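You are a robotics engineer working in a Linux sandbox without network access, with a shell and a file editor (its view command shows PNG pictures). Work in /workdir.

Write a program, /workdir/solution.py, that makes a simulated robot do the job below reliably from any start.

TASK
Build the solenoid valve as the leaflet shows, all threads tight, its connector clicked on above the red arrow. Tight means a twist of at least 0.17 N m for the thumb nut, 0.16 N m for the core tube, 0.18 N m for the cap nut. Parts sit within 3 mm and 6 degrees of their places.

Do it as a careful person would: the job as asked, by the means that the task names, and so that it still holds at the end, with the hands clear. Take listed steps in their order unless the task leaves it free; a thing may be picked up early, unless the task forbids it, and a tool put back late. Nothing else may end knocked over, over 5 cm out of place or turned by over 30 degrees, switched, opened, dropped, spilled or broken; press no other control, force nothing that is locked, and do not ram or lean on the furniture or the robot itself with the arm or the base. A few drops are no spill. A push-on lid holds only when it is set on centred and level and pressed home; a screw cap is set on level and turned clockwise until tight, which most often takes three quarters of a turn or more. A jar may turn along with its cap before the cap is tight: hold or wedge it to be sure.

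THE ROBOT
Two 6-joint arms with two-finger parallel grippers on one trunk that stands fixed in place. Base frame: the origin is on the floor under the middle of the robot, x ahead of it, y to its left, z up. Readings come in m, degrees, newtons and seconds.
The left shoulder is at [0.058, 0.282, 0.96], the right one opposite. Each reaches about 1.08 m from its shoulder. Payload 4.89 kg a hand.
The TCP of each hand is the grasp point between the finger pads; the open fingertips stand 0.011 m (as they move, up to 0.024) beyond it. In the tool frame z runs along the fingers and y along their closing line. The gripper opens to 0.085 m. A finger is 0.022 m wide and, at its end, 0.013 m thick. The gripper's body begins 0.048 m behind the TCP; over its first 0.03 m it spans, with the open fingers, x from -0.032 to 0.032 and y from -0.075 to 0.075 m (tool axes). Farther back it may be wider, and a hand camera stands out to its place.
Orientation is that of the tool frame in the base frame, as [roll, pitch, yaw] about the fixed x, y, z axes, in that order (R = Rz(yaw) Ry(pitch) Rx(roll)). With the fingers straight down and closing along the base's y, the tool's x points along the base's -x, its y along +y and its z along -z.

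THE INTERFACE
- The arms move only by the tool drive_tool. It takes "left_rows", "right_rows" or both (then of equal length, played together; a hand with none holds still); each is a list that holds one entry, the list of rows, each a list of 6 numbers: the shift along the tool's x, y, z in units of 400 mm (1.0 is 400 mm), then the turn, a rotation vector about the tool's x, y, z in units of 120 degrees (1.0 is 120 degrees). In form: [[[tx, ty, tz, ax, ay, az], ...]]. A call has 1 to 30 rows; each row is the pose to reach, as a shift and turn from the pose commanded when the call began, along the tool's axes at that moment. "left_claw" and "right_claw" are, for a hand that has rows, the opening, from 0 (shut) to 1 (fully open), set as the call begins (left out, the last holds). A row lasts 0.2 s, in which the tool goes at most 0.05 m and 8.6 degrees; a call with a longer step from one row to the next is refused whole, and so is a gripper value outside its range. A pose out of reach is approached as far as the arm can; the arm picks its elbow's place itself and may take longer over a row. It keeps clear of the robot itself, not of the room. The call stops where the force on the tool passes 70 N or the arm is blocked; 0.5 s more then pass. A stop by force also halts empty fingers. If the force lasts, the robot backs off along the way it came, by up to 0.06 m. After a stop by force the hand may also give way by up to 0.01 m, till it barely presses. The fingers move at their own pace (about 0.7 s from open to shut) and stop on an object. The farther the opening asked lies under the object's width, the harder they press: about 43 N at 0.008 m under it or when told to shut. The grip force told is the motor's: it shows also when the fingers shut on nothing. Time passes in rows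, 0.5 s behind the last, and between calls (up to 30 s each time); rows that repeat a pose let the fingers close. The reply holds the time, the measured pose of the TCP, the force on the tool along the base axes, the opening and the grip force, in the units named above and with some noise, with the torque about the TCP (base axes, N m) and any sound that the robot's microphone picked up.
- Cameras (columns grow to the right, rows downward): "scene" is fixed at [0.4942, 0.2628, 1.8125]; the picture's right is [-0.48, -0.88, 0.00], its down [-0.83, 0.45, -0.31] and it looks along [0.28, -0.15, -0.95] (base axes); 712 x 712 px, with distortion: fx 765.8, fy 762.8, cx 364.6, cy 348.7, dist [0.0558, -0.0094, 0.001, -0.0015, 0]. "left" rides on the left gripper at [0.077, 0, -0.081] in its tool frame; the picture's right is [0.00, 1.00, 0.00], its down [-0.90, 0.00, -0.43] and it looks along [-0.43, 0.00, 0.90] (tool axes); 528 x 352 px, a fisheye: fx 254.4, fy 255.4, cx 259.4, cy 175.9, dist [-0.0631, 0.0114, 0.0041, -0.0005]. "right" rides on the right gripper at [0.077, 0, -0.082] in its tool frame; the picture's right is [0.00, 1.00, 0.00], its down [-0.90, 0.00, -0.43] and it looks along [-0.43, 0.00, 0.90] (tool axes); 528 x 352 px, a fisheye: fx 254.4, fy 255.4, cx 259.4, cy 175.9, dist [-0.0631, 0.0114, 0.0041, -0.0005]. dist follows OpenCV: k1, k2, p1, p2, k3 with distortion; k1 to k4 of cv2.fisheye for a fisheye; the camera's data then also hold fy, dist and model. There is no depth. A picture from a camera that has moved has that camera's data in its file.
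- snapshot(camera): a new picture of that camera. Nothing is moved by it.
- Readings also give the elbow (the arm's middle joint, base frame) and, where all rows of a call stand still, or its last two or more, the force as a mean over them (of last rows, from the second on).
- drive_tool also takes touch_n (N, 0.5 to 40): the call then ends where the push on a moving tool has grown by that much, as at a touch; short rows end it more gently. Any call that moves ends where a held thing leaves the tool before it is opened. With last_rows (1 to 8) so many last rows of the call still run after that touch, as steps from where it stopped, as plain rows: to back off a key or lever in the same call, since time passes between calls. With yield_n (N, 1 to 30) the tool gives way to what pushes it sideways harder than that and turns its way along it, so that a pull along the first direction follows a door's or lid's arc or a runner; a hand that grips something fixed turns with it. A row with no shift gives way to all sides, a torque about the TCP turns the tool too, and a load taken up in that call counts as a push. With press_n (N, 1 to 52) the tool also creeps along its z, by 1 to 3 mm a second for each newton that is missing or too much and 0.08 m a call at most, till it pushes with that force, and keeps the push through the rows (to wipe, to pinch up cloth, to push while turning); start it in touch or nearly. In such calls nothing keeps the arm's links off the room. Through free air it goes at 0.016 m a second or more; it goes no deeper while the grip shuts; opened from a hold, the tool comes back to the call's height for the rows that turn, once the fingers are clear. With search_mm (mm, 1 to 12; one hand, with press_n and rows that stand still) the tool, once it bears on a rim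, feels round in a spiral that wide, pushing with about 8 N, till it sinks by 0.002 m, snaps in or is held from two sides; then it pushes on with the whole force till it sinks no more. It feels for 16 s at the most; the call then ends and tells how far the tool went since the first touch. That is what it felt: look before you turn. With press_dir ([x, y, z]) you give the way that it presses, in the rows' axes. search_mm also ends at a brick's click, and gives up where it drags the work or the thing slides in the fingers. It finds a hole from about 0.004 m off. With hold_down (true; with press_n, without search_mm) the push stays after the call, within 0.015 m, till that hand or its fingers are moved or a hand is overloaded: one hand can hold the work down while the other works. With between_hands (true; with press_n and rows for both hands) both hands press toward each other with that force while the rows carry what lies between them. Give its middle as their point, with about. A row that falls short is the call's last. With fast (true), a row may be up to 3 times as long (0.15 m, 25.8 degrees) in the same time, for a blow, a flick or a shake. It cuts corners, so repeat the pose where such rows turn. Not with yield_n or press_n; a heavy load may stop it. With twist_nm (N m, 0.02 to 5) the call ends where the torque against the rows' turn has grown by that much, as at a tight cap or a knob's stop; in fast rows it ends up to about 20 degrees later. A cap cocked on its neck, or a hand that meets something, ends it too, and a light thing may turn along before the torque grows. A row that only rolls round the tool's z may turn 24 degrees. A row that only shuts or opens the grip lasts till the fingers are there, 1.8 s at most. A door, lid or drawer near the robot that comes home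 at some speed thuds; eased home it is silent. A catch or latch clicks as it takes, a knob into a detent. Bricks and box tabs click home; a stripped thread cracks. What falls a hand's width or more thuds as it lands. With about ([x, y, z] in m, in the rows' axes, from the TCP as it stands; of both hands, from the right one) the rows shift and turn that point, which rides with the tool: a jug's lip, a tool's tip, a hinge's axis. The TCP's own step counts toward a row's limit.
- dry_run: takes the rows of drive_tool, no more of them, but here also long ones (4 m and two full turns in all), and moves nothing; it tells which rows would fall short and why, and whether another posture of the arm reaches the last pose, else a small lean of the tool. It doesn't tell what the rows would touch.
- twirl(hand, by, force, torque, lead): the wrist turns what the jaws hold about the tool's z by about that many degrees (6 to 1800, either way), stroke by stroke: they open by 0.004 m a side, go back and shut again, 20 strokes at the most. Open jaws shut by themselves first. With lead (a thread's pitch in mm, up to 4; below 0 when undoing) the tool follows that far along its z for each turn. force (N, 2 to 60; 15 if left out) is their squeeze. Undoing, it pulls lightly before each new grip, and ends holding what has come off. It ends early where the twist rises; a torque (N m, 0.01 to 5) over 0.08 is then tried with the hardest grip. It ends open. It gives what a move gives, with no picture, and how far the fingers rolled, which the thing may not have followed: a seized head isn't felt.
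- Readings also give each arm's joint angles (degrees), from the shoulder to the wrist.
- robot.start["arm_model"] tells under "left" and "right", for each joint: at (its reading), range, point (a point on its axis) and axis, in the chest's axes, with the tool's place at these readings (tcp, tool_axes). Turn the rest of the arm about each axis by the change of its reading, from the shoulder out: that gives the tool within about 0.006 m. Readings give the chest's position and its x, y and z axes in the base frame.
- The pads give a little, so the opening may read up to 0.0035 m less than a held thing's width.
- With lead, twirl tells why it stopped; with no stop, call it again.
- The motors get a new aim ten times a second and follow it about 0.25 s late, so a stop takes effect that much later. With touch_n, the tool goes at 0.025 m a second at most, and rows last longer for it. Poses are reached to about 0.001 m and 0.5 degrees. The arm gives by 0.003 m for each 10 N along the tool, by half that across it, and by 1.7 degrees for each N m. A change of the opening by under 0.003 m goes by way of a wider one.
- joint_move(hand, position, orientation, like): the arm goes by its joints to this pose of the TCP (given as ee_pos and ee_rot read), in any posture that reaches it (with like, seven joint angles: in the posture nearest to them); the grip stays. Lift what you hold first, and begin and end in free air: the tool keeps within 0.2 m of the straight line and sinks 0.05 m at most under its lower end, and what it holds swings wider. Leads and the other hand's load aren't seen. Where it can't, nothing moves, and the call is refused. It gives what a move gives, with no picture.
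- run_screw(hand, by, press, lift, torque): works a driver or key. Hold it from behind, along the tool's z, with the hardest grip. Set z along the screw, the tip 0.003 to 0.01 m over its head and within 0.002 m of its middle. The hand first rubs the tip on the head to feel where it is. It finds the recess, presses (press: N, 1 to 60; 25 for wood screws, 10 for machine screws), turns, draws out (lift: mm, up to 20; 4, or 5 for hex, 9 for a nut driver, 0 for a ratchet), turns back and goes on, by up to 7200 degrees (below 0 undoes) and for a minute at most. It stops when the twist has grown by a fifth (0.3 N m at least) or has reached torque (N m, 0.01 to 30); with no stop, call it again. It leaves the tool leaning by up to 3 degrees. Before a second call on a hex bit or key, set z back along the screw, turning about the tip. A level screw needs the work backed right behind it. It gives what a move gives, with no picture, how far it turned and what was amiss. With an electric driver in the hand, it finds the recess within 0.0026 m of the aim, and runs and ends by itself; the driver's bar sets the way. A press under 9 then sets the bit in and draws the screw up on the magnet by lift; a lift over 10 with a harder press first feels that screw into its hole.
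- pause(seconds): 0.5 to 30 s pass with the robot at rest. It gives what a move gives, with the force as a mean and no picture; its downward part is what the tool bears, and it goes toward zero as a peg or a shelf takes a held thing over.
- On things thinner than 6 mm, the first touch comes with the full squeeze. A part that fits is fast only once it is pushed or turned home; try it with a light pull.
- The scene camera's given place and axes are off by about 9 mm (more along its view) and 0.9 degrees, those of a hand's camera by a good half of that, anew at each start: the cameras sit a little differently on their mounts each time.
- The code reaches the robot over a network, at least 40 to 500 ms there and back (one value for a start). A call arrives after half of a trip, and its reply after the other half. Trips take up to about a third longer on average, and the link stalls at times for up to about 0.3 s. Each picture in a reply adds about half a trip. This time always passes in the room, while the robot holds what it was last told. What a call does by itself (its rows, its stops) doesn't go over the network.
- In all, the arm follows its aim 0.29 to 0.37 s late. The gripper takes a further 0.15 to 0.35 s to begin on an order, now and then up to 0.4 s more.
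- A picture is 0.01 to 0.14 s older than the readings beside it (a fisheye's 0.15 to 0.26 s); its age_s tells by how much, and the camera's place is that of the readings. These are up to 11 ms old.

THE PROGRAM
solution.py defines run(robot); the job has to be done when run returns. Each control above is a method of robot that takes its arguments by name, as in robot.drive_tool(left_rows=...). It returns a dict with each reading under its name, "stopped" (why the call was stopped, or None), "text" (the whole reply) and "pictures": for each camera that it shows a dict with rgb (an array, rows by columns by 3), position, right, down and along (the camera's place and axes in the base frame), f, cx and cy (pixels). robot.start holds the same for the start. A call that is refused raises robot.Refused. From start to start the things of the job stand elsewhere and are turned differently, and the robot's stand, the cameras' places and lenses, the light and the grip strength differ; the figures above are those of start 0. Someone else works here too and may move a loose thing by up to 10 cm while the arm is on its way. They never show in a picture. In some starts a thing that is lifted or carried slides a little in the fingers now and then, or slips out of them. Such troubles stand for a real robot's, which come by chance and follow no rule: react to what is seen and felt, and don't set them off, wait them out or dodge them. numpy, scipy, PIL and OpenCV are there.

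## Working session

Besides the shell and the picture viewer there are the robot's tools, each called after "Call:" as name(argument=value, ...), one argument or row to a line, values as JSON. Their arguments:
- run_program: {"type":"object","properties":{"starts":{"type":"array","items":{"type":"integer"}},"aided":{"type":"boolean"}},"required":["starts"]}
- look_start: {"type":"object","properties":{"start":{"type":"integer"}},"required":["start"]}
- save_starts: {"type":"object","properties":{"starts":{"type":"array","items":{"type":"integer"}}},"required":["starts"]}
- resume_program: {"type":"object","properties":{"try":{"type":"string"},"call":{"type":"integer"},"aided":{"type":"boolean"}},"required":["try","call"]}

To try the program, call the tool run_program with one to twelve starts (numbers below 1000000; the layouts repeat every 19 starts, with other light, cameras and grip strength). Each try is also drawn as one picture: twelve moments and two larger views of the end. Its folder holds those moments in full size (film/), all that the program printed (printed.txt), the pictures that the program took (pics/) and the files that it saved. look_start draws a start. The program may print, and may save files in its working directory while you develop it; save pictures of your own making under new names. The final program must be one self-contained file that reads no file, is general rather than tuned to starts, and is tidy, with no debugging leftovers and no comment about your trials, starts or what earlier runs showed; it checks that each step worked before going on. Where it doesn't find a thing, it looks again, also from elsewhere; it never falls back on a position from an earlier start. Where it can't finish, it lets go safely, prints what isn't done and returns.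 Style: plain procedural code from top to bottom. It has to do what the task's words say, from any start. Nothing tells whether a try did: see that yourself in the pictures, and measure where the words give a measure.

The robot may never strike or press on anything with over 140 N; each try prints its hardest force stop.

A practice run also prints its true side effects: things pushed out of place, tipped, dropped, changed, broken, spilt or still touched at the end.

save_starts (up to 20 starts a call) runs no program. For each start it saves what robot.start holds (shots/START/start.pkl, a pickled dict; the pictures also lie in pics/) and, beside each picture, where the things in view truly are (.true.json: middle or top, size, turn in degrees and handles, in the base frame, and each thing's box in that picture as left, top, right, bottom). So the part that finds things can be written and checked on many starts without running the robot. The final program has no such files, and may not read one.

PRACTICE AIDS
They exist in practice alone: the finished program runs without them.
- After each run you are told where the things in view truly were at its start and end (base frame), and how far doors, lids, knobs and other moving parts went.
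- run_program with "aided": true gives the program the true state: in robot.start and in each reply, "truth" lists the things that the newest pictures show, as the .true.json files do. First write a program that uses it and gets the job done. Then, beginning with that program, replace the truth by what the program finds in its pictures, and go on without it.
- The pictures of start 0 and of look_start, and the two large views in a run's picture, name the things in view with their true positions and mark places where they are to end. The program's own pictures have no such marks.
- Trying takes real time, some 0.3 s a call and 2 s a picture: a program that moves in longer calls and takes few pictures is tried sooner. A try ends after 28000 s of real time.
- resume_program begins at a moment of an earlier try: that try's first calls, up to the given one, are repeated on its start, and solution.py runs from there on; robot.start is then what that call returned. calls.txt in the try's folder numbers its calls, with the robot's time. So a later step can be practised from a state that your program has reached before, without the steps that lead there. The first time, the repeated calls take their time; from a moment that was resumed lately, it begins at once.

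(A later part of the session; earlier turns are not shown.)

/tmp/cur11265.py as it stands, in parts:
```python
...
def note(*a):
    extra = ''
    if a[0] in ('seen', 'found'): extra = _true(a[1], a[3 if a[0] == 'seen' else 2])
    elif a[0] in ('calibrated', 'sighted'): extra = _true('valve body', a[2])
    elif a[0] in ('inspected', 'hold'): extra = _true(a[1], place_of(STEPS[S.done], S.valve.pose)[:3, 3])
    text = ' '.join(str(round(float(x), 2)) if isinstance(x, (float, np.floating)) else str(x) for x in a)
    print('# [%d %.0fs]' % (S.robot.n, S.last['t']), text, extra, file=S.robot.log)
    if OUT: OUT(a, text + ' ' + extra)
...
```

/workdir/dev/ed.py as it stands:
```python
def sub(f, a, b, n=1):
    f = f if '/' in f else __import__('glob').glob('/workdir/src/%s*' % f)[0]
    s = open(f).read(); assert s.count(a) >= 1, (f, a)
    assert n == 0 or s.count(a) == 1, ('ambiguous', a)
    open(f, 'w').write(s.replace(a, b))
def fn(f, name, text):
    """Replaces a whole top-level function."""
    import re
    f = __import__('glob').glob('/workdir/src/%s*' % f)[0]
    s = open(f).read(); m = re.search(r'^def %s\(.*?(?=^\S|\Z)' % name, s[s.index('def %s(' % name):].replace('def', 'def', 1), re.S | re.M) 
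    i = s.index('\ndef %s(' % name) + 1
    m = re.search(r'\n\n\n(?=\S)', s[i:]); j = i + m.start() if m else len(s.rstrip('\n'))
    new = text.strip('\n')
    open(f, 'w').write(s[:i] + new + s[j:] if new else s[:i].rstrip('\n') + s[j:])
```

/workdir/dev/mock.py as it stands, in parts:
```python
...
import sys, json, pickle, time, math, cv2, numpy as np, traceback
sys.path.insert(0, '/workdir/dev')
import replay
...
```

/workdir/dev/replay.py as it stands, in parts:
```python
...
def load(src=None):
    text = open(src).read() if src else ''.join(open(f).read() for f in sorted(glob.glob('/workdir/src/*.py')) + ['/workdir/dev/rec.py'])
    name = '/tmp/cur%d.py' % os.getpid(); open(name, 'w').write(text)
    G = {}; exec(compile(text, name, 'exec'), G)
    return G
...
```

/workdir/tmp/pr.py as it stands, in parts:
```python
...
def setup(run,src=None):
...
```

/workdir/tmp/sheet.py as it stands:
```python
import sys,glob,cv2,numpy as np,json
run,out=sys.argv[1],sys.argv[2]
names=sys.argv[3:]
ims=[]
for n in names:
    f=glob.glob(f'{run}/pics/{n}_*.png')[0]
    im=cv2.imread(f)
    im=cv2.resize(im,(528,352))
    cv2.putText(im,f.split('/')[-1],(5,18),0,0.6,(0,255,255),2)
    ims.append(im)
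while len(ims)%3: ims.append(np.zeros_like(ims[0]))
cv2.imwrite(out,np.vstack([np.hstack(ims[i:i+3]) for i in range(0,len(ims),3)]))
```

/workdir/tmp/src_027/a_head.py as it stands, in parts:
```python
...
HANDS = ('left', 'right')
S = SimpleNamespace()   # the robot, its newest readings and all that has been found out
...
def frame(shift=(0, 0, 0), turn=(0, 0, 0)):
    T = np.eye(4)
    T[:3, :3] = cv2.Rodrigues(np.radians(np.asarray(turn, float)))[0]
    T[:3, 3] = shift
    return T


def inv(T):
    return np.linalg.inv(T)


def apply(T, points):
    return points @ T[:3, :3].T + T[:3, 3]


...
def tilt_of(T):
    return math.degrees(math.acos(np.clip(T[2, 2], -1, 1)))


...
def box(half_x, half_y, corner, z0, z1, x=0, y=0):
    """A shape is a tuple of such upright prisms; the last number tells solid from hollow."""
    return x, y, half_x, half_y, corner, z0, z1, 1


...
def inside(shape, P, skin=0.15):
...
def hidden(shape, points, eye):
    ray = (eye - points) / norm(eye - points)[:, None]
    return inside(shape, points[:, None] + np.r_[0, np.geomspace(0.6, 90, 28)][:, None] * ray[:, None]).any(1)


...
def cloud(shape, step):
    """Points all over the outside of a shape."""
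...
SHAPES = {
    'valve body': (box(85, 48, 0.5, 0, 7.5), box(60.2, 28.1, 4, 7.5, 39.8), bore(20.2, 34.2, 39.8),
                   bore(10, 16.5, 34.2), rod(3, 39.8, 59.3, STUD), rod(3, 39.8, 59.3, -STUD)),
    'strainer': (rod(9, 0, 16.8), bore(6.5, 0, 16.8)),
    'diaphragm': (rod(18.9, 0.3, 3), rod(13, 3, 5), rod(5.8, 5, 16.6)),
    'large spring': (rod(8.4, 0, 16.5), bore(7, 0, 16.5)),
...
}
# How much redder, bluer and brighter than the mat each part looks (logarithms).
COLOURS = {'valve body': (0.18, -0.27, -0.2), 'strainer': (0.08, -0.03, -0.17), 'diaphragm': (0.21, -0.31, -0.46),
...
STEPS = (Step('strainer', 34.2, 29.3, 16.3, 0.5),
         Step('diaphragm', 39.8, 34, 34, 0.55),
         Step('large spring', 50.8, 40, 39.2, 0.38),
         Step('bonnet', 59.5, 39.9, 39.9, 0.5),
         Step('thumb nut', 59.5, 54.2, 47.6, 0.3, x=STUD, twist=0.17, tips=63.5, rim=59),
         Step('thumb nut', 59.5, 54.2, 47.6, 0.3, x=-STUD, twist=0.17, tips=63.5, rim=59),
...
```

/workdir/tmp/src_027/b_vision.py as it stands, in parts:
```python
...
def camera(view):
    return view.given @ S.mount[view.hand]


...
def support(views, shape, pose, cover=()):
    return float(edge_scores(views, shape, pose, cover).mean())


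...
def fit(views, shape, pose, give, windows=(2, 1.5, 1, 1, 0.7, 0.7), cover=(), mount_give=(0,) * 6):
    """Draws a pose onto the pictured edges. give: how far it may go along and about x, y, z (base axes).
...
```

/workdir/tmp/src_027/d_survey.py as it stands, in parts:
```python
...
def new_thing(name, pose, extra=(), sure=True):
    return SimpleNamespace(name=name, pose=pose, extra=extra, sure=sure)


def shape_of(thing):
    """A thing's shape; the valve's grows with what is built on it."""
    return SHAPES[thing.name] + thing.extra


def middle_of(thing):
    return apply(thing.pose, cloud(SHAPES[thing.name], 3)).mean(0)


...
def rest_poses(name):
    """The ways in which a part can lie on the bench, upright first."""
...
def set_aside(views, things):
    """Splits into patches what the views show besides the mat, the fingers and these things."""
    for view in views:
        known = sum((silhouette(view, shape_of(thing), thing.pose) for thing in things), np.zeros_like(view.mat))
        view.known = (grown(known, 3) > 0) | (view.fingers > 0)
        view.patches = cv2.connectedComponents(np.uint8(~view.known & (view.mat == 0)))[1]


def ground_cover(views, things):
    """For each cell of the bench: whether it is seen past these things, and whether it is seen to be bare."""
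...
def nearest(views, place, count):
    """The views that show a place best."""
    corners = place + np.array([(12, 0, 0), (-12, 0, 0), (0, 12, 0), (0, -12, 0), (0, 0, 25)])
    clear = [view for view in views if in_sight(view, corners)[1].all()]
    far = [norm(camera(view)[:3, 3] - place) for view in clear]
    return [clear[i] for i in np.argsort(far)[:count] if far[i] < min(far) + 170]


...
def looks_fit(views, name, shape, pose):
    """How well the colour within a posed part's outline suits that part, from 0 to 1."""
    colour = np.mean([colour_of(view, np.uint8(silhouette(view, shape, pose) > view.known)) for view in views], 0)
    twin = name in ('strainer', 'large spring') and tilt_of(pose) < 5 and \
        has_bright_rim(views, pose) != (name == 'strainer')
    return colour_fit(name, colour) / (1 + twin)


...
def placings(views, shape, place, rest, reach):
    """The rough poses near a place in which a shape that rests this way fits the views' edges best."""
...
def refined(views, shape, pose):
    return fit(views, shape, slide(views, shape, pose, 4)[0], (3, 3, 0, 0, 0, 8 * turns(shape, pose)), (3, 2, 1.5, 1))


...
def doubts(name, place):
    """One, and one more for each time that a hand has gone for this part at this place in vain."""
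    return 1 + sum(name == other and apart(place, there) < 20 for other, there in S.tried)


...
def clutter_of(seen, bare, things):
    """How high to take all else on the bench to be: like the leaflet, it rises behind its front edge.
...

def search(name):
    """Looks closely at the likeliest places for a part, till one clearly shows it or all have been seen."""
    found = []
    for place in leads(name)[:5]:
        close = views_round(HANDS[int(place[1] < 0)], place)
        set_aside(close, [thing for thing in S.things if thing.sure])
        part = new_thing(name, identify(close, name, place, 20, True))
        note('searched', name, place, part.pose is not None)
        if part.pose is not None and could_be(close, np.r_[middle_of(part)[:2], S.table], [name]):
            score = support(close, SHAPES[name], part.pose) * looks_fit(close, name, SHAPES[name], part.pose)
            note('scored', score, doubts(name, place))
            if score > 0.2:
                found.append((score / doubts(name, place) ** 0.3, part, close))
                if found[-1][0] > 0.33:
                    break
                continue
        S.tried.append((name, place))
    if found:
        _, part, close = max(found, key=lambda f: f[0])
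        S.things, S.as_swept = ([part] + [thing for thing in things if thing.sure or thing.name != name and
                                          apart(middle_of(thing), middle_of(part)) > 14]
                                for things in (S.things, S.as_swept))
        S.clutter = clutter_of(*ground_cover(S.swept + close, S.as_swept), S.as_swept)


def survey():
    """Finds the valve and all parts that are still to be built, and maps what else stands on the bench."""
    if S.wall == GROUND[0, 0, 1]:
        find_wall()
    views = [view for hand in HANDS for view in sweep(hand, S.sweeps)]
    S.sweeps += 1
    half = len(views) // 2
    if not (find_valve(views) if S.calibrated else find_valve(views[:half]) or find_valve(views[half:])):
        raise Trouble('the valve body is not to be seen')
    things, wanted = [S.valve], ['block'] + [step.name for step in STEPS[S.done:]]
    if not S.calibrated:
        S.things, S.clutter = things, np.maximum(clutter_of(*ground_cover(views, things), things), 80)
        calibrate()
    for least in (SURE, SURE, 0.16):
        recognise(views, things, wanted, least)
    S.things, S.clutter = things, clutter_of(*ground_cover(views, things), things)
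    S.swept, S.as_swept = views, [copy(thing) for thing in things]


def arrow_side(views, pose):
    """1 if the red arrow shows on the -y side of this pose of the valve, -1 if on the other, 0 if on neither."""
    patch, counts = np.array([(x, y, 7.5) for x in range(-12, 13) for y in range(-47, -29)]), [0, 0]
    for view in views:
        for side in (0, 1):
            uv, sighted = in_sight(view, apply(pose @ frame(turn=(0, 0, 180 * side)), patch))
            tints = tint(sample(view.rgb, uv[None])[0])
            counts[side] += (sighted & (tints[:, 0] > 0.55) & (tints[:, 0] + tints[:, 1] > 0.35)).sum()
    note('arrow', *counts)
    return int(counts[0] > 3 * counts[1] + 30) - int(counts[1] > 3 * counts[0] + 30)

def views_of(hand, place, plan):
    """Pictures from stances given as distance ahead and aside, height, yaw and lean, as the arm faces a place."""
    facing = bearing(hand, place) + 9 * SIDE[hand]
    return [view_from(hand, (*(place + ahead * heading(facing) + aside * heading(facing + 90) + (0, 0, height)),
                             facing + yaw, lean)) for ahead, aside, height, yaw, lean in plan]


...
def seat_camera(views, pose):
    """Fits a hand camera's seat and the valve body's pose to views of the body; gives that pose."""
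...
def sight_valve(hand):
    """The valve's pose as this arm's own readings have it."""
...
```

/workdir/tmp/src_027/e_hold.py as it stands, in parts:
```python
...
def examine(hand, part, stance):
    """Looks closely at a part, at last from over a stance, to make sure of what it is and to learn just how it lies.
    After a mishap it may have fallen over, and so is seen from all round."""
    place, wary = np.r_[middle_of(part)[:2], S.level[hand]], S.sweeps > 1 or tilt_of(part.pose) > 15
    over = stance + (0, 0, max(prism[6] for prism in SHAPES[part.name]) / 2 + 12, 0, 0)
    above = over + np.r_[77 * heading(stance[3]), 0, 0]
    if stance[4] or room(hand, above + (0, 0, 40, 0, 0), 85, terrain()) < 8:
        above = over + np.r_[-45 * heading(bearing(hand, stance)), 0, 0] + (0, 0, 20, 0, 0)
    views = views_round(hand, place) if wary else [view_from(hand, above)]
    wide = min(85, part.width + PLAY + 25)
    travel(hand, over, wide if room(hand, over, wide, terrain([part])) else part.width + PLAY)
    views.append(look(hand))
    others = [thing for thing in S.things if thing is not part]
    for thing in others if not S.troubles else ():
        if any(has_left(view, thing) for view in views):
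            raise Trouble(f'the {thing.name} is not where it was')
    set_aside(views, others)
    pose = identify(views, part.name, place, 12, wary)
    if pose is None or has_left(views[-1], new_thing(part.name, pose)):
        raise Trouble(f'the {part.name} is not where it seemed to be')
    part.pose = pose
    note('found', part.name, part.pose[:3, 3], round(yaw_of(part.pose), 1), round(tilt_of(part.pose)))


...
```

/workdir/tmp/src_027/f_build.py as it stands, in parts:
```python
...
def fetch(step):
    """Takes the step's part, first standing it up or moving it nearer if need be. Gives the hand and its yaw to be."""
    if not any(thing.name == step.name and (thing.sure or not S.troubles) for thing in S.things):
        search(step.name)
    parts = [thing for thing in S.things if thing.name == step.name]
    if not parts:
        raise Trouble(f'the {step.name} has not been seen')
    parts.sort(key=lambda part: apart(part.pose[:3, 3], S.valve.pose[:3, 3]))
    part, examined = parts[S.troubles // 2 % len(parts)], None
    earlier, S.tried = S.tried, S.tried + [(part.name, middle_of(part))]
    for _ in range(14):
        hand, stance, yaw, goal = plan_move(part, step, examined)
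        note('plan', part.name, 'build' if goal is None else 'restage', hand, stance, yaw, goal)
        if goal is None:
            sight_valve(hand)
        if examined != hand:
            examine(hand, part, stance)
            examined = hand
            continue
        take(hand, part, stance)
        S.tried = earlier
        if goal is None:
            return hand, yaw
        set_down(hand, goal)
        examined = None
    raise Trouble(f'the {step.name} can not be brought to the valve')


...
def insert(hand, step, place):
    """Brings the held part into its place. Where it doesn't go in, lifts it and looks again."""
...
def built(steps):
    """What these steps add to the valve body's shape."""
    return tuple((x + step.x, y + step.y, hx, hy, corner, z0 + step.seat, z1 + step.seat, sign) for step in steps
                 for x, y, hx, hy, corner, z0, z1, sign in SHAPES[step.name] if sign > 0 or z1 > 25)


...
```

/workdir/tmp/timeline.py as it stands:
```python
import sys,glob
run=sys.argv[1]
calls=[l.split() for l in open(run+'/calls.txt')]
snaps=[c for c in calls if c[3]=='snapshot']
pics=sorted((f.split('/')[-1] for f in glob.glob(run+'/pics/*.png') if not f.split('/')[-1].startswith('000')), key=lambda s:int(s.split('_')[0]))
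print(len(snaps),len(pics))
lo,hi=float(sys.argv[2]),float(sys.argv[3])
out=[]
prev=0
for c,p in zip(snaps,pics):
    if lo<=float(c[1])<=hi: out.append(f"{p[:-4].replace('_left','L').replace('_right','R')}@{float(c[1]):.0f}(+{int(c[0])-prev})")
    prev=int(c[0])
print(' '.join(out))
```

Call:
run_program(
  starts=[131,132,133,134,135,136,137,143,144,145,148,149],
  aided=false,
)

```text
start 131: the program ran to its end; ended at 3384 s after 977 calls; force stops 0; side effects: none; picture: runs/027_start131/film.png
truly, at the start (base frame, m): valve body middle [0.863, 0.025, 0.77], turned 159.0 degrees; strainer middle [0.84, 0.181, 0.748], turned 36.0 degrees; diaphragm middle [0.838, 0.383, 0.748], turned -95.0 degrees; large spring middle [0.886, 0.186, 0.748], turned -64.0 degrees; valve bonnet middle [0.733, 0.404, 0.755], turned -64.0 degrees; plunger middle [0.718, 0.024, 0.759], turned -81.0 degrees; small spring middle [0.794, -0.108, 0.747], turned -107.0 degrees; valve coil middle [0.902, -0.193, 0.761], turned -9.0 degrees; coil ring middle [0.836, -0.261, 0.744], turned 84.0 degrees; thumb nut middle [0.78, 0.146, 0.751], turned -130.0 degrees; thumb nut middle [0.875, 0.306, 0.751], turned 141.0 degrees; core tube middle [0.709, -0.398, 0.777], turned 163.0 degrees; cap nut middle [0.912, -0.382, 0.747], turned 115.0 degrees; connector middle [0.818, -0.178, 0.755], turned 6.0 degrees
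truly, at the end (base frame, m): valve body middle [0.837, 0.051, 0.77], turned 165.0 degrees; valve bonnet middle [0.837, 0.05, 0.795], turned -14.0 degrees; valve coil middle [0.841, 0.064, 0.836], turned 165.0 degrees; coil ring middle [0.836, 0.05, 0.862], turned 64.0 degrees; thumb nut middle [0.79, 0.063, 0.799], turned -147.0 degrees; thumb nut middle [0.883, 0.038, 0.799], turned 122.0 degrees; cap nut middle [0.837, 0.05, 0.873], turned 80.0 degrees; connector middle [0.848, 0.092, 0.842], turned 165.0 degrees
Mishap at the strainer: the large spring is not where it was.
Mishap at the bonnet: the left hand was stopped: stopped in row 15 (left hand): the held thing left the tool; the commanded pose is now the measured one.
The thumb nut is tight: 0.28 N m.
The thumb nut is tight: 0.27 N m.
The core tube is tight: 0.36 N m.
The cap nut is tight: 0.30 N m.
The valve is built.

start 132: the program ran to its end; ended at 1987 s after 626 calls; force stops 0; side effects: none; picture: runs/027_start132/film.png
truly, at the start (base frame, m): valve body middle [0.811, 0.001, 0.77], turned -156.0 degrees; strainer middle [0.906, 0.266, 0.748], turned -42.0 degrees; diaphragm middle [0.625, -0.066, 0.748], turned -107.0 degrees; large spring middle [0.629, 0.175, 0.748], turned -44.0 degrees; valve bonnet middle [0.775, 0.164, 0.755], turned 27.0 degrees; plunger middle [0.694, -0.212, 0.759], turned 130.0 degrees; small spring middle [0.688, 0.021, 0.747], turned -130.0 degrees; valve coil middle [0.766, -0.158, 0.761], turned -136.0 degrees; coil ring middle [0.874, -0.193, 0.744], turned -103.0 degrees; thumb nut middle [0.778, 0.267, 0.751], turned 95.0 degrees; thumb nut middle [0.72, 0.311, 0.751], turned -8.0 degrees; core tube middle [1.026, -0.289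, 0.777], turned -107.0 degrees; cap nut middle [0.844, -0.13, 0.747], turned -88.0 degrees; connector middle [0.768, -0.288, 0.755], turned -15.0 degrees
truly, at the end (base frame, m): valve body middle [0.811, 0.001, 0.77], turned -156.0 degrees; valve bonnet middle [0.811, 0.002, 0.795], turned 24.0 degrees; plunger middle [0.811, 0.002, 0.821], turned 147.0 degrees; small spring middle [0.812, 0.001, 0.841], turned -151.0 degrees; valve coil middle [0.806, 0.013, 0.836], turned -156.0 degrees; coil ring middle [0.81, 0.002, 0.862], turned -114.0 degrees; thumb nut middle [0.767, -0.018, 0.799], turned 81.0 degrees; thumb nut middle [0.855, 0.021, 0.799], turned -28.0 degrees; core tube middle [0.811, 0.002, 0.839], turned -85.0 degrees; cap nut middle [0.811, 0.002, 0.873], turned -93.0 degrees; connector middle [0.794, 0.039, 0.842], turned -156.0 degrees
The thumb nut is tight: 0.38 N m.
The thumb nut is tight: 0.33 N m.
The core tube is tight: 0.43 N m.
The cap nut is tight: 0.40 N m.
The valve is built.

start 133: the program ran to its end; ended at 2618 s after 867 calls; force stops 0; side effects: none; picture: runs/027_start133/film.png
truly, at the start (base frame, m): valve body middle [0.775, 0.136, 0.77], turned -17.0 degrees; strainer middle [0.643, 0.008, 0.748], turned -50.0 degrees; diaphragm middle [0.829, 0.361, 0.748], turned -73.0 degrees; large spring middle [0.797, 0.426, 0.748], turned -179.0 degrees; valve bonnet middle [0.671, 0.365, 0.755], turned 61.0 degrees; plunger middle [0.841, -0.124, 0.759], turned -3.0 degrees; small spring middle [0.829, -0.241, 0.747], turned 36.0 degrees; valve coil middle [0.729, -0.04, 0.761], turned 53.0 degrees; coil ring middle [0.755, -0.179, 0.744], turned 22.0 degrees; thumb nut middle [0.761,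 0.356, 0.751], turned 53.0 degrees; thumb nut middle [0.647, 0.139, 0.751], turned -143.0 degrees; core tube middle [0.888, -0.299, 0.777], turned 84.0 degrees; cap nut middle [0.828, -0.39, 0.747], turned 43.0 degrees; connector middle [0.673, -0.254, 0.755], turned 178.0 degrees
truly, at the end (base frame, m): valve body middle [0.775, 0.136, 0.77], turned -17.0 degrees; valve bonnet middle [0.776, 0.136, 0.795], turned 163.0 degrees; valve coil middle [0.772, 0.124, 0.836], turned -17.0 degrees; coil ring middle [0.776, 0.137, 0.862], turned 11.0 degrees; thumb nut middle [0.729, 0.15, 0.799], turned 38.0 degrees; thumb nut middle [0.821, 0.122, 0.799], turned -160.0 degrees; core tube middle [0.776, 0.136, 0.839], turned 72.0 degrees; cap nut middle [0.776, 0.136, 0.873], turned 20.0 degrees; connector middle [0.764, 0.097, 0.842], turned -18.0 degrees
Mishap at the strainer: the coil is not where it was.
The thumb nut is tight: 0.31 N m.
The thumb nut is tight: 0.35 N m.
The core tube is tight: 0.35 N m.
The cap nut is tight: 0.35 N m.
The valve is built.

start 134: the program ran to its end; ended at 2417 s after 750 calls; force stops 0; side effects: none; picture: runs/027_start134/film.png
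truly, at the start (base frame, m): valve body middle [0.825, 0.127, 0.77], turned -159.0 degrees; strainer middle [0.87, 0.237, 0.748], turned -88.0 degrees; diaphragm middle [0.841, 0.305, 0.748], turned 101.0 degrees; large spring middle [0.761, 0.287, 0.748], turned -103.0 degrees; valve bonnet middle [0.826, 0.466, 0.755], turned 20.0 degrees; plunger middle [0.642, 0.194, 0.759], turned -19.0 degrees; small spring middle [0.801, -0.159, 0.747], turned 91.0 degrees; valve coil middle [0.652, -0.016, 0.761], turned -141.0 degrees; coil ring middle [0.848, -0.287, 0.744], turned -96.0 degrees; thumb nut middle [0.7, 0.392, 0.751], turned -27.0 degrees; thumb nut middle [0.793, -0.116, 0.751], turned -27.0 degrees; core tube middle [0.731, -0.101, 0.777], turned -75.0 degrees; cap nut middle [0.719, -0.409, 0.747], turned 93.0 degrees; connector middle [0.666, -0.222, 0.755], turned 19.0 degrees
truly, at the end (base frame, m): valve body middle [0.824, 0.127, 0.77], turned -159.0 degrees; valve bonnet middle [0.824, 0.127, 0.795], turned 20.0 degrees; valve coil middle [0.819, 0.139, 0.836], turned -160.0 degrees; coil ring middle [0.824, 0.128, 0.862], turned -106.0 degrees; thumb nut middle [0.869, 0.144, 0.799], turned -29.0 degrees; thumb nut middle [0.78, 0.11, 0.799], turned -43.0 degrees; core tube middle [0.824, 0.127, 0.839], turned -65.0 degrees; cap nut middle [0.824, 0.127, 0.873], turned 70.0 degrees; connector middle [0.809, 0.166, 0.842], turned -160.0 degrees
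Mishap at the large spring: the large spring is not gripped as meant.
Mishap at the bonnet: the left hand was stopped: stopped in row 17 (left hand): the held thing left the tool; the commanded pose is now the measured one.
The thumb nut is tight: 0.36 N m.
The thumb nut is tight: 0.35 N m.
The core tube is tight: 0.48 N m.
The cap nut is tight: 0.35 N m.
The valve is built.

start 135: the program ran to its end; ended at 1892 s after 582 calls; force stops 0; side effects: none; picture: runs/027_start135/film.png
truly, at the start (base frame, m): valve body middle [0.766, -0.104, 0.77], turned -94.0 degrees; strainer middle [0.636, 0.163, 0.748], turned -155.0 degrees; diaphragm middle [0.888, -0.087, 0.748], turned 88.0 degrees; large spring middle [0.672, -0.162, 0.748], turned -35.0 degrees; valve bonnet middle [0.75, 0.079, 0.755], turned 86.0 degrees; plunger middle [1.052, -0.388, 0.759], turned -118.0 degrees; small spring middle [0.67, 0.039, 0.747], turned 169.0 degrees; valve coil middle [0.733, -0.269, 0.761], turned -76.0 degrees; coil ring middle [0.819, -0.326, 0.744], turned -141.0 degrees; thumb nut middle [0.817, 0.257, 0.751], turned -74.0 degrees; thumb nut middle [0.66, -0.076, 0.751], turned 164.0 degrees; core tube middle [0.677, -0.342, 0.777], turned -54.0 degrees; cap nut middle [0.629, -0.194, 0.747], turned 88.0 degrees; connector middle [0.769, -0.432, 0.755], turned -122.0 degrees
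truly, at the end (base frame, m): valve body middle [0.766, -0.104, 0.77], turned -94.0 degrees; valve bonnet middle [0.766, -0.103, 0.795], turned 86.0 degrees; small spring middle [0.765, -0.104, 0.841], turned 158.0 degrees; valve coil middle [0.753, -0.102, 0.836], turned -94.0 degrees; coil ring middle [0.766, -0.103, 0.862], turned -151.0 degrees; thumb nut middle [0.769, -0.056, 0.799], turned -103.0 degrees; thumb nut middle [0.763, -0.152, 0.799], turned 159.0 degrees; core tube middle [0.766, -0.103, 0.839], turned -33.0 degrees; cap nut middle [0.766, -0.103, 0.873], turned 91.0 degrees; connector middle [0.725, -0.1, 0.842], turned -94.0 degrees
The thumb nut is tight: 0.37 N m.
The thumb nut is tight: 0.36 N m.
The core tube is tight: 0.50 N m.
The cap nut is tight: 0.35 N m.
The valve is built.

start 136: the program ran to its end; ended at 1993 s after 639 calls; force stops 0; side effects: none; picture: runs/027_start136/film.png
truly, at the start (base frame, m): valve body middle [0.8, 0.173, 0.77], turned 91.0 degrees; strainer middle [0.719, 0.278, 0.748], turned -83.0 degrees; diaphragm middle [0.946, 0.248, 0.748], turned 175.0 degrees; large spring middle [0.85, 0.297, 0.748], turned 121.0 degrees; valve bonnet middle [0.919, 0.428, 0.755], turned 40.0 degrees; plunger middle [0.904, -0.055, 0.759], turned -23.0 degrees; small spring middle [0.826, -0.161, 0.747], turned -117.0 degrees; valve coil middle [0.901, -0.204, 0.761], turned -154.0 degrees; coil ring middle [0.75, -0.313, 0.744], turned -136.0 degrees; thumb nut middle [0.708, 0.122, 0.751], turned 145.0 degrees; thumb nut middle [0.692, 0.322, 0.751], turned 167.0 degrees; core tube middle [0.793, -0.048, 0.777], turned -95.0 degrees; cap nut middle [1.037, -0.392, 0.747], turned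 56.0 degrees; connector middle [0.804, -0.218, 0.755], turned 163.0 degrees
truly, at the end (base frame, m): valve body middle [0.799, 0.173, 0.77], turned 90.0 degrees; valve bonnet middle [0.799, 0.172, 0.795], turned 90.0 degrees; valve coil middle [0.812, 0.172, 0.836], turned 90.0 degrees; coil ring middle [0.799, 0.172, 0.862], turned -145.0 degrees; thumb nut middle [0.799, 0.221, 0.799], turned 130.0 degrees; thumb nut middle [0.8, 0.125, 0.799], turned 137.0 degrees; core tube middle [0.799, 0.172, 0.839], turned -104.0 degrees; cap nut middle [0.799, 0.172, 0.873], turned 26.0 degrees; connector middle [0.84, 0.173, 0.842], turned 91.0 degrees
The thumb nut is tight: 0.35 N m.
The thumb nut is tight: 0.36 N m.
The core tube is tight: 0.55 N m.
The cap nut is tight: 0.48 N m.
The valve is built.

start 137: the program ran to its end; ended at 2351 s after 671 calls; force stops 0; side effects: none; picture: runs/027_start137/film.png
truly, at the start (base frame, m): valve body middle [0.767, 0.079, 0.77], turned 85.0 degrees; strainer middle [0.697, 0.323, 0.748], turned 7.0 degrees; diaphragm middle [0.877, 0.171, 0.748], turned -161.0 degrees; large spring middle [0.754, 0.313, 0.748], turned 173.0 degrees; valve bonnet middle [0.89, 0.284, 0.755], turned 22.0 degrees; plunger middle [0.655, 0.113, 0.759], turned -97.0 degrees; small spring middle [0.732, -0.33, 0.747], turned -15.0 degrees; valve coil middle [0.812, -0.07, 0.761], turned 11.0 degrees; coil ring middle [0.788, -0.224, 0.744], turned -174.0 degrees; thumb nut middle [0.626, 0.041, 0.751], turned 29.0 degrees; thumb nut middle [0.651, 0.166, 0.751], turned 169.0 degrees; core tube middle [0.896, -0.334, 0.777], turned 173.0 degrees; cap nut middle [0.702, -0.086, 0.747], turned -82.0 degrees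; connector middle [0.637, -0.32, 0.755], turned -104.0 degrees
truly, at the end (base frame, m): valve body middle [0.767, 0.079, 0.77], turned 85.0 degrees; valve bonnet middle [0.768, 0.08, 0.795], turned 85.0 degrees; valve coil middle [0.781, 0.078, 0.836], turned 84.0 degrees; coil ring middle [0.768, 0.08, 0.862], turned 139.0 degrees; thumb nut middle [0.762, 0.032, 0.799], turned -17.0 degrees; thumb nut middle [0.771, 0.127, 0.799], turned 154.0 degrees; cap nut middle [0.768, 0.08, 0.873], turned -117.0 degrees; connector middle [0.809, 0.075, 0.842], turned 84.0 degrees
The thumb nut is tight: 0.35 N m.
Mishap at the thumb nut: the thumb nut is not where it seemed to be.
The thumb nut is tight: 0.44 N m.
The core tube is tight: 0.40 N m.
The cap nut is tight: 0.43 N m.
The valve is built.

start 143: the program ran to its end; ended at 2178 s after 652 calls; force stops 0; side effects: none; picture: runs/027_start143/film.png
truly, at the start (base frame, m): valve body middle [0.847, -0.052, 0.77], turned 101.0 degrees; strainer middle [0.912, 0.373, 0.748], turned -16.0 degrees; diaphragm middle [0.714, 0.036, 0.748], turned -50.0 degrees; large spring middle [0.843, 0.28, 0.748], turned 80.0 degrees; valve bonnet middle [0.747, 0.181, 0.755], turned 57.0 degrees; plunger middle [0.712, -0.021, 0.759], turned 37.0 degrees; small spring middle [0.772, 0.085, 0.747], turned -96.0 degrees; valve coil middle [0.749, -0.251, 0.761], turned -159.0 degrees; coil ring middle [1.034, -0.27, 0.744], turned 171.0 degrees; thumb nut middle [0.825, 0.327, 0.751], turned 110.0 degrees; thumb nut middle [0.73, 0.314, 0.751], turned -18.0 degrees; core tube middle [0.709, -0.098, 0.777], turned 109.0 degrees; cap nut middle [0.885, -0.375, 0.747], turned -37.0 degrees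; connector middle [1.007, -0.338, 0.755], turned 30.0 degrees
truly, at the end (base frame, m): valve body middle [0.83, -0.057, 0.77], turned 101.0 degrees; valve bonnet middle [0.829, -0.058, 0.795], turned 101.0 degrees; plunger middle [0.829, -0.057, 0.821], turned 56.0 degrees; valve coil middle [0.843, -0.055, 0.836], turned 101.0 degrees; coil ring middle [0.829, -0.058, 0.862], turned 170.0 degrees; thumb nut middle [0.839, -0.104, 0.799], turned 98.0 degrees; thumb nut middle [0.82, -0.01, 0.799], turned -55.0 degrees; core tube middle [0.829, -0.058, 0.839], turned 128.0 degrees; cap nut middle [0.829, -0.058, 0.873], turned -34.0 degrees; connector middle [0.87, -0.049, 0.842], turned 102.0 degrees
The thumb nut is tight: 0.36 N m.
The thumb nut is tight: 0.44 N m.
The core tube is tight: 0.75 N m.
The cap nut is tight: 0.37 N m.
The valve is built.

start 144: the program ran to its end; ended at 1846 s after 584 calls; force stops 0; side effects: none; picture: runs/027_start144/film.png
truly, at the start (base frame, m): valve body middle [0.78, -0.051, 0.77], turned -97.0 degrees; strainer middle [0.69, -0.092, 0.748], turned -147.0 degrees; diaphragm middle [0.88, -0.008, 0.748], turned -70.0 degrees; large spring middle [0.786, 0.252, 0.748], turned 171.0 degrees; valve bonnet middle [0.772, 0.143, 0.755], turned 175.0 degrees; plunger middle [1.099, -0.252, 0.759], turned 130.0 degrees; small spring middle [0.8, -0.272, 0.747], turned -19.0 degrees; valve coil middle [0.927, -0.156, 0.761], turned -20.0 degrees; coil ring middle [0.754, -0.281, 0.744], turned -55.0 degrees; thumb nut middle [0.712, 0.212, 0.751], turned 117.0 degrees; thumb nut middle [0.943, 0.029, 0.751], turned -94.0 degrees; core tube middle [0.868, -0.238, 0.777], turned 24.0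 degrees; cap nut middle [0.675, -0.257, 0.747], turned -106.0 degrees; connector middle [0.989, -0.278, 0.755], turned 59.0 degrees
truly, at the end (base frame, m): valve body middle [0.78, -0.051, 0.77], turned -97.0 degrees; strainer middle [0.738, -0.053, 0.756], turned -148.0 degrees; diaphragm middle [0.88, -0.008, 0.748], turned -70.0 degrees; large spring middle [0.786, 0.252, 0.748], turned 171.0 degrees; valve bonnet middle [0.772, 0.143, 0.755], turned 175.0 degrees; plunger middle [1.099, -0.252, 0.759], turned 130.0 degrees; small spring middle [0.8, -0.272, 0.747], turned -19.0 degrees; valve coil middle [0.927, -0.156, 0.761], turned -20.0 degrees; coil ring middle [0.75, -0.215, 0.744], turned -57.0 degrees; thumb nut middle [0.712, 0.212, 0.751], turned 117.0 degrees; thumb nut middle [0.943, 0.029, 0.751], turned -94.0 degrees; core tube middle [0.868, -0.238, 0.777], turned 24.0 degrees; cap nut middle [0.675, -0.257, 0.747], turned -106.0 degrees; connector middle [0.989, -0.278, 0.755], turned 59.0 degrees
Mishap at the strainer: the left hand was stopped: stopped in row 12 (left hand): the held thing left the tool; the commanded pose is now the measured one.
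Mishap at the strainer: the strainer has not been seen.
Mishap at the strainer: the strainer has not been seen.
Mishap at the strainer: the strainer has not been seen.
Mishap at the strainer: the strainer has not been seen.
Mishap at the strainer: the strainer has not been seen.
Mishap at the strainer: the strainer has not been seen.
Mishap at the strainer: the strainer has not been seen.
Not done: strainer, diaphragm, large spring, bonnet, thumb nut, thumb nut, plunger, small spring, core tube, coil, coil ring, cap nut, connector

start 145: the program ran to its end; ended at 2103 s after 641 calls; force stops 0; side effects: none; picture: runs/027_start145/film.png
truly, at the start (base frame, m): valve body middle [0.727, 0.005, 0.77], turned 95.0 degrees; strainer middle [0.744, 0.364, 0.748], turned 155.0 degrees; diaphragm middle [0.811, 0.226, 0.748], turned 61.0 degrees; large spring middle [0.678, 0.427, 0.748], turned 67.0 degrees; valve bonnet middle [0.871, 0.061, 0.755], turned 64.0 degrees; plunger middle [0.745, -0.375, 0.759], turned 153.0 degrees; small spring middle [0.82, -0.275, 0.747], turned 141.0 degrees; valve coil middle [0.92, -0.387, 0.761], turned -163.0 degrees; coil ring middle [0.783, -0.123, 0.744], turned 49.0 degrees; thumb nut middle [0.82, 0.375, 0.751], turned -157.0 degrees; thumb nut middle [0.879, 0.195, 0.751], turned 154.0 degrees; core tube middle [0.678, -0.292, 0.777], turned -1.0 degrees; cap nut middle [1.023, -0.2, 0.747], turned 88.0 degrees; connector middle [1.003, -0.282, 0.755], turned -58.0 degrees
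truly, at the end (base frame, m): valve body middle [0.727, 0.005, 0.77], turned 95.0 degrees; valve bonnet middle [0.727, 0.006, 0.795], turned 95.0 degrees; valve coil middle [0.74, 0.007, 0.836], turned 95.0 degrees; coil ring middle [0.727, 0.005, 0.862], turned 39.0 degrees; thumb nut middle [0.731, -0.043, 0.799], turned -177.0 degrees; thumb nut middle [0.723, 0.053, 0.799], turned 119.0 degrees; core tube middle [0.727, 0.006, 0.839], turned 7.0 degrees; cap nut middle [0.727, 0.006, 0.873], turned 81.0 degrees; connector middle [0.768, 0.009, 0.842], turned 95.0 degrees
The thumb nut is tight: 0.38 N m.
The thumb nut is tight: 0.48 N m.
The core tube is tight: 0.47 N m.
The cap nut is tight: 0.48 N m.
Mishap at the connector: the connector is not where it seemed to be.
The valve is built.

start 148: the program ran to its end; ended at 2496 s after 780 calls; force stops 0; side effects: none; picture: runs/027_start148/film.png
truly, at the start (base frame, m): valve body middle [0.87, -0.094, 0.77], turned -176.0 degrees; strainer middle [0.735, -0.156, 0.748], turned -88.0 degrees; diaphragm middle [0.694, 0.35, 0.748], turned 15.0 degrees; large spring middle [0.866, 0.368, 0.748], turned -115.0 degrees; valve bonnet middle [0.848, 0.221, 0.755], turned -81.0 degrees; plunger middle [0.663, -0.025, 0.759], turned 133.0 degrees; small spring middle [0.751, 0.101, 0.747], turned 138.0 degrees; valve coil middle [0.74, 0.023, 0.761], turned -177.0 degrees; coil ring middle [0.805, -0.28, 0.744], turned 45.0 degrees; thumb nut middle [0.922, 0.345, 0.751], turned -76.0 degrees; thumb nut middle [0.94, 0.099, 0.751], turned -121.0 degrees; core tube middle [0.91, -0.273, 0.777], turned -20.0 degrees; cap nut middle [0.726, -0.367, 0.747], turned 2.0 degrees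; connector middle [0.681, -0.127, 0.755], turned -56.0 degrees
truly, at the end (base frame, m): valve body middle [0.858, -0.095, 0.77], turned 177.0 degrees; valve bonnet middle [0.858, -0.095, 0.795], turned -2.0 degrees; valve coil middle [0.859, -0.081, 0.836], turned 178.0 degrees; coil ring middle [0.858, -0.095, 0.862], turned 55.0 degrees; thumb nut middle [0.906, -0.097, 0.799], turned -96.0 degrees; thumb nut middle [0.81, -0.092, 0.799], turned -168.0 degrees; cap nut middle [0.858, -0.095, 0.873], turned -23.0 degrees; connector middle [0.86, -0.053, 0.842], turned 178.0 degrees
The thumb nut is tight: 0.35 N m.
The thumb nut is tight: 0.38 N m.
The core tube is tight: 0.51 N m.
Mishap at the coil: the right hand was stopped: stopped in row 14 (right hand): the held thing left the tool; the commanded pose is now the measured one.
Mishap at the coil: the right hand was stopped: stopped in row 9 (right hand): the held thing left the tool; the commanded pose is now the measured one.
The cap nut is tight: 0.43 N m.
The valve is built.

start 149: the program ran to its end; ended at 1972 s after 627 calls; force stops 0; side effects: none; picture: runs/027_start149/film.png
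truly, at the start (base frame, m): valve body middle [0.716, -0.051, 0.77], turned 38.0 degrees; strainer middle [0.92, -0.016, 0.748], turned 90.0 degrees; diaphragm middle [0.903, 0.148, 0.748], turned -88.0 degrees; large spring middle [0.82, 0.129, 0.748], turned -47.0 degrees; valve bonnet middle [0.745, 0.232, 0.755], turned 92.0 degrees; plunger middle [0.838, -0.319, 0.759], turned 170.0 degrees; small spring middle [0.733, -0.214, 0.747], turned 128.0 degrees; valve coil middle [0.87, -0.583, 0.761], turned 93.0 degrees; coil ring middle [0.759, -0.531, 0.744], turned 94.0 degrees; thumb nut middle [0.678, 0.294, 0.751], turned 44.0 degrees; thumb nut middle [0.877, -0.102, 0.751], turned -36.0 degrees; core tube middle [0.851, -0.174, 0.777], turned 159.0 degrees; cap nut middle [0.782, -0.246, 0.747], turned 54.0 degrees; connector middle [0.913, -0.291, 0.755], turned -11.0 degrees
truly, at the end (base frame, m): valve body middle [0.716, -0.051, 0.77], turned 38.0 degrees; valve bonnet middle [0.717, -0.051, 0.795], turned 38.0 degrees; plunger middle [0.717, -0.051, 0.821], turned -170.0 degrees; small spring middle [0.717, -0.051, 0.841], turned 119.0 degrees; valve coil middle [0.726, -0.062, 0.836], turned 39.0 degrees; coil ring middle [0.717, -0.052, 0.862], turned 84.0 degrees; thumb nut middle [0.678, -0.081, 0.799], turned 18.0 degrees; thumb nut middle [0.754, -0.022, 0.799], turned -54.0 degrees; core tube middle [0.717, -0.051, 0.839], turned 169.0 degrees; cap nut middle [0.717, -0.051, 0.873], turned 53.0 degrees; connector middle [0.743, -0.084, 0.842], turned 39.0 degrees
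The thumb nut is tight: 0.44 N m.
The thumb nut is tight: 0.37 N m.
The core tube is tight: 0.50 N m.
The cap nut is tight: 0.37 N m.
The valve is built.
```

```bash
cd /workdir && python3 tmp/timeline.py runs/027_start144 195 900; cat > tmp/e43.py <<'E'
import sys; sys.path.insert(0,'/workdir/dev')
from ed import *
sub('d','''def search(name):
    """Looks closely at the likeliest places for a part, till one clearly shows it or all have been seen."""''',
'''def search_bench(name):
    """Looks closely at the likeliest places for a part, till one clearly shows it. Tells whether it was found."""''')
sub('d','''        S.clutter = clutter_of(*ground_cover(S.swept + close, S.as_swept), S.as_swept)
''','''        S.clutter = clutter_of(*ground_cover(S.swept + close, S.as_swept), S.as_swept)
    return bool(found)


def perches(views, name, valve):
    """The poses in which the views may show a part resting on the valve's plate or top, each with its score."""
    shape, solid, points = SHAPES[name], shape_of(S.valve) + (PORTS,), cloud(SHAPES[name], 3)
    top = max(prism[6] for prism in solid if 50 < prism[2] < 70)
    ledges = [(x, y, 7.5) for x, y in product(range(-72, 73, 24), (-38, 38))] + \\
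        [(x, y, top) for x, y in product(range(-48, 49, 24), (-14, 14))]
    set_aside(views, [])
    for ledge, rest in product(np.array(ledges), rest_poses(name)):
        clear = [view for view in nearest(views, apply(valve, ledge), 4)
                 if not hidden(solid, ledge[None] + (0, 0, 14), apply(inv(valve), camera(view)[:3, 3]))[0]]
        for pose in placings(clear, shape, apply(valve, ledge), rest, 15) if len(clear) > 1 else ():
            pose = refined(clear, shape, pose)
            local = apply(inv(valve) @ pose, points)
            if inside(solid, np.r_[local.mean(0)[:2], ledge[2] - 1]) and not inside(solid, local, 1.5).any():
                yield support(clear, shape, pose, [(solid, valve)]) * looks_fit(clear, name, shape, pose), pose


def search_valve(name):
    """Looks all over the valve for a part that has fallen onto it."""
    hand = HANDS[int(S.valve.pose[1, 3] < 0)]
    valve = sight_valve(hand)
    views = views_of(hand, valve[:3, 3], [(0, 0, 100, yaw, 0) for yaw in range(-135, 136, 45)])
    offers = [(score / doubts(name, pose[:3, 3]) ** 0.3, pose) for score, pose in perches(views, name, valve)]
    score, pose = max(offers, key=lambda offer: offer[0], default=(0, None))
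    note('perched', name, score, pose is not None and pose[:3, 3])
    if score > 0.3:
        S.things = [new_thing(name, pose)] + [thing for thing in S.things if thing.name != name]
''')
sub('a','''# How much redder, bluer''','''PORTS = box(77, 13, 1, 7.5, 36)     # the pipe ports at the body's ends
# How much redder, bluer''')
sub('f','''        search(step.name)
''','''        if not search_bench(step.name) and S.troubles:
            search_valve(step.name)
''')
sub('e','''    place, wary = np.r_[middle_of(part)[:2], S.level[hand]], S.sweeps > 1 or tilt_of(part.pose) > 15
''','''    perch = apply(part.pose, cloud(SHAPES[part.name], 3))[:, 2].min() - S.level[hand]
    perch, wary = perch * (perch > 4.5), S.sweeps > 1 or tilt_of(part.pose) > 15
    place = np.r_[middle_of(part)[:2], S.level[hand] + perch]
''')
sub('e','''    set_aside(views, others)
''','''    set_aside(views, [] if perch else others)
''')
E
python3 tmp/e43.py
```

```text
267 267
090L@214(+3) 093L@218(+3) 099L@228(+5) 106L@244(+6) 108L@247(+2) 111L@251(+2) 113L@254(+2) 115L@261(+2) 118L@265(+2) 120L@269(+2) 123R@278(+3) 126R@281(+2) 128R@285(+2) 130R@288(+2) 132R@295(+2) 135R@299(+2) 137R@302(+2) 141L@343(+3) 143L@348(+2) 145L@355(+2) 148L@360(+2) 150L@365(+2) 152L@372(+2) 156R@384(+3) 158R@389(+2) 160R@396(+2) 162R@402(+2) 165R@407(+2) 167R@414(+2) 170L@423(+3) 173L@428(+2) 175L@435(+2) 178L@442(+3) 180L@446(+2) 182L@449(+2) 185L@452(+2) 187L@459(+2) 189L@463(+2) 191L@466(+2) 195R@476(+3) 197R@480(+2) 199R@483(+2) 201R@486(+2) 203R@494(+2) 205R@497(+2) 207R@501(+2) 211L@540(+3) 213L@545(+2) 215L@552(+2) 218R@563(+3) 221R@568(+2) 223R@575(+2) 226L@587(+3) 228L@592(+2) 231L@599(+2) 233L@605(+2) 235L@610(+2) 237L@617(+2) 239L@625(+2) 241L@630(+2) 244L@637(+2) 247L@643(+3) 249L@646(+2) 251L@650(+2) 253L@653(+2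) 255L@660(+2) 257L@664(+2) 259L@667(+2) 263R@676(+3) 265R@679(+2) 267R@683(+2) 269R@686(+2) 271R@693(+2) 273R@696(+2) 275R@700(+2) 279R@739(+3) 281R@744(+2) 283R@748(+2) 285R@753(+2) 287R@758(+2) 289R@763(+2) 293L@778(+3) 295L@783(+2) 297L@790(+2) 299L@796(+2) 301L@801(+2) 303L@808(+2) 306R@819(+3) 309R@824(+2) 311R@831(+2) 313R@839(+2) 315R@844(+2) 317R@851(+2) 320L@861(+3) 322L@866(+2) 325L@873(+2) 328L@880(+3) 330L@883(+2) 332L@886(+2) 334L@890(+2) 336L@897(+2)
```

```bash
cd /workdir && python3 tmp/sheet.py runs/027_start144 tmp/v144.png 279 281 283 285 287 289 && cat > tmp/p6.py <<'E'
from pr import *
import time
run,done=sys.argv[1],int(sys.argv[2]); nums=[int(n) for n in sys.argv[3].split(',')]
G,view,seek=setup(run); S=G['S']; g=NS(**G); G['note']=lambda *a:None
k=int(run.split('start')[1])%19
T=[t for t in json.load(open('/workdir/shots/%d/pics/000_scene.true.json'%k))['things'] if t['name']=='valve body'][0]
S.wall=-650; S.valve.pose=g.frame(np.r_[np.array(T['centre'][:2])*1000,740],(0,0,T['yaw']))
allnums=sorted(int(f.split('/')[-1].split('_')[0]) for f in glob.glob(f'/workdir/runs/{run}/pics/*.png') if not f.split('/')[-1].startswith('000'))
views=[view(n) for n in nums]; hand=views[0].hand
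hands=[('left' if glob.glob(f'/workdir/runs/{run}/pics/{n:03d}_left.png') else 'right') for n in allnums[:40]]
start=next(i for i in range(14,25) if hands[i]=='left')
cal=[view(n) for n in allnums[start+8*(hand=='right'):][:8]]
pose=g.seat_camera(cal,S.valve.pose); S.level[hand]=pose[2,3]
S.done=done; S.valve.extra=g.built(g.STEPS[:done]); S.valve.pose=pose=g.fit(views,g.shape_of(S.valve),pose,(3,3,0,0,0,4),(4,3,2,1.5,1,0.7))
print(run,np.round(pose[:3,3]),g.support(views,g.shape_of(S.valve),pose))
for name in sys.argv[4:]:
    t=time.time(); o=sorted(g.perches(views,name,pose),key=lambda o:-o[0])
    print(name,'%.0fs'%(time.time()-t),[(round(s,2),np.round((g.inv(pose)@p)[:3,3]).tolist(),round(g.tilt_of(p))) for s,p in o[:4]],flush=True)
E
cd tmp; export OMP_NUM_THREADS=1 OPENBLAS_NUM_THREADS=1
(timeout 75 python3 p6.py 027_start144 0 279,281,283,285,287,289 strainer diaphragm 'large spring' > p6a.txt 2>&1 & timeout 75 python3 p6.py 026_start125 6 546,548,550,552,554,556 'small spring' plunger 'thumb nut' 'cap nut' > p6b.txt 2>&1; wait); cat p6a.txt p6b.txt
```

```text
027_start144 [780. -51. 740.] 0.7340805803459837
strainer 11s [(np.float64(0.64), [7.0, -41.0, 8.0], 0), (np.float64(0.64), [7.0, -41.0, 8.0], 0), (0.39, [28.0, -29.0, 16.0], 90), (0.38, [28.0, -46.0, 16.0], 90)]
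diaphragm 18s [(0.13, [13.0, 23.0, 55.0], 134), (0.11, [57.0, -12.0, 55.0], 134), (0.11, [38.0, 45.0, 23.0], 134), (0.1, [-14.0, 27.0, 55.0], 134)]
large spring 12s [(0.39, [27.0, -45.0, 16.0], 90), (0.3, [-50.0, -48.0, 16.0], 90), (0.3, [5.0, -34.0, 16.0], 90), (0.3, [42.0, -29.0, 16.0], 90)]
026_start125 [780. -51. 740.] 0.6409343647790954
small spring 10s [(0.3, [-22.0, 34.0, 13.0], 90), (0.28, [-51.0, -48.0, 13.0], 90), (0.27, [-51.0, -33.0, 13.0], 90), (0.24, [-9.0, 48.0, 13.0], 90)]
plunger 10s [(0.13, [76.0, -42.0, 14.0], 90), (0.12, [-76.0, -16.0, 14.0], 90), (0.11, [43.0, -41.0, 14.0], 90), (0.1, [-75.0, -48.0, 14.0], 90)]
thumb nut 22s [(0.2, [-39.0, 54.0, 20.0], 90), (0.19, [64.0, 28.0, 20.0], 90), (0.15, [-70.0, -26.0, 20.0], 90), (0.15, [-42.0, 33.0, 20.0], 90)]
cap nut 12s [(0.22, [42.0, 28.0, 61.0], 90), (0.21, [-39.0, 11.0, 61.0], 90), (0.19, [42.0, 16.0, 61.0], 90), (0.17, [-37.0, 28.0, 61.0], 90)]
```

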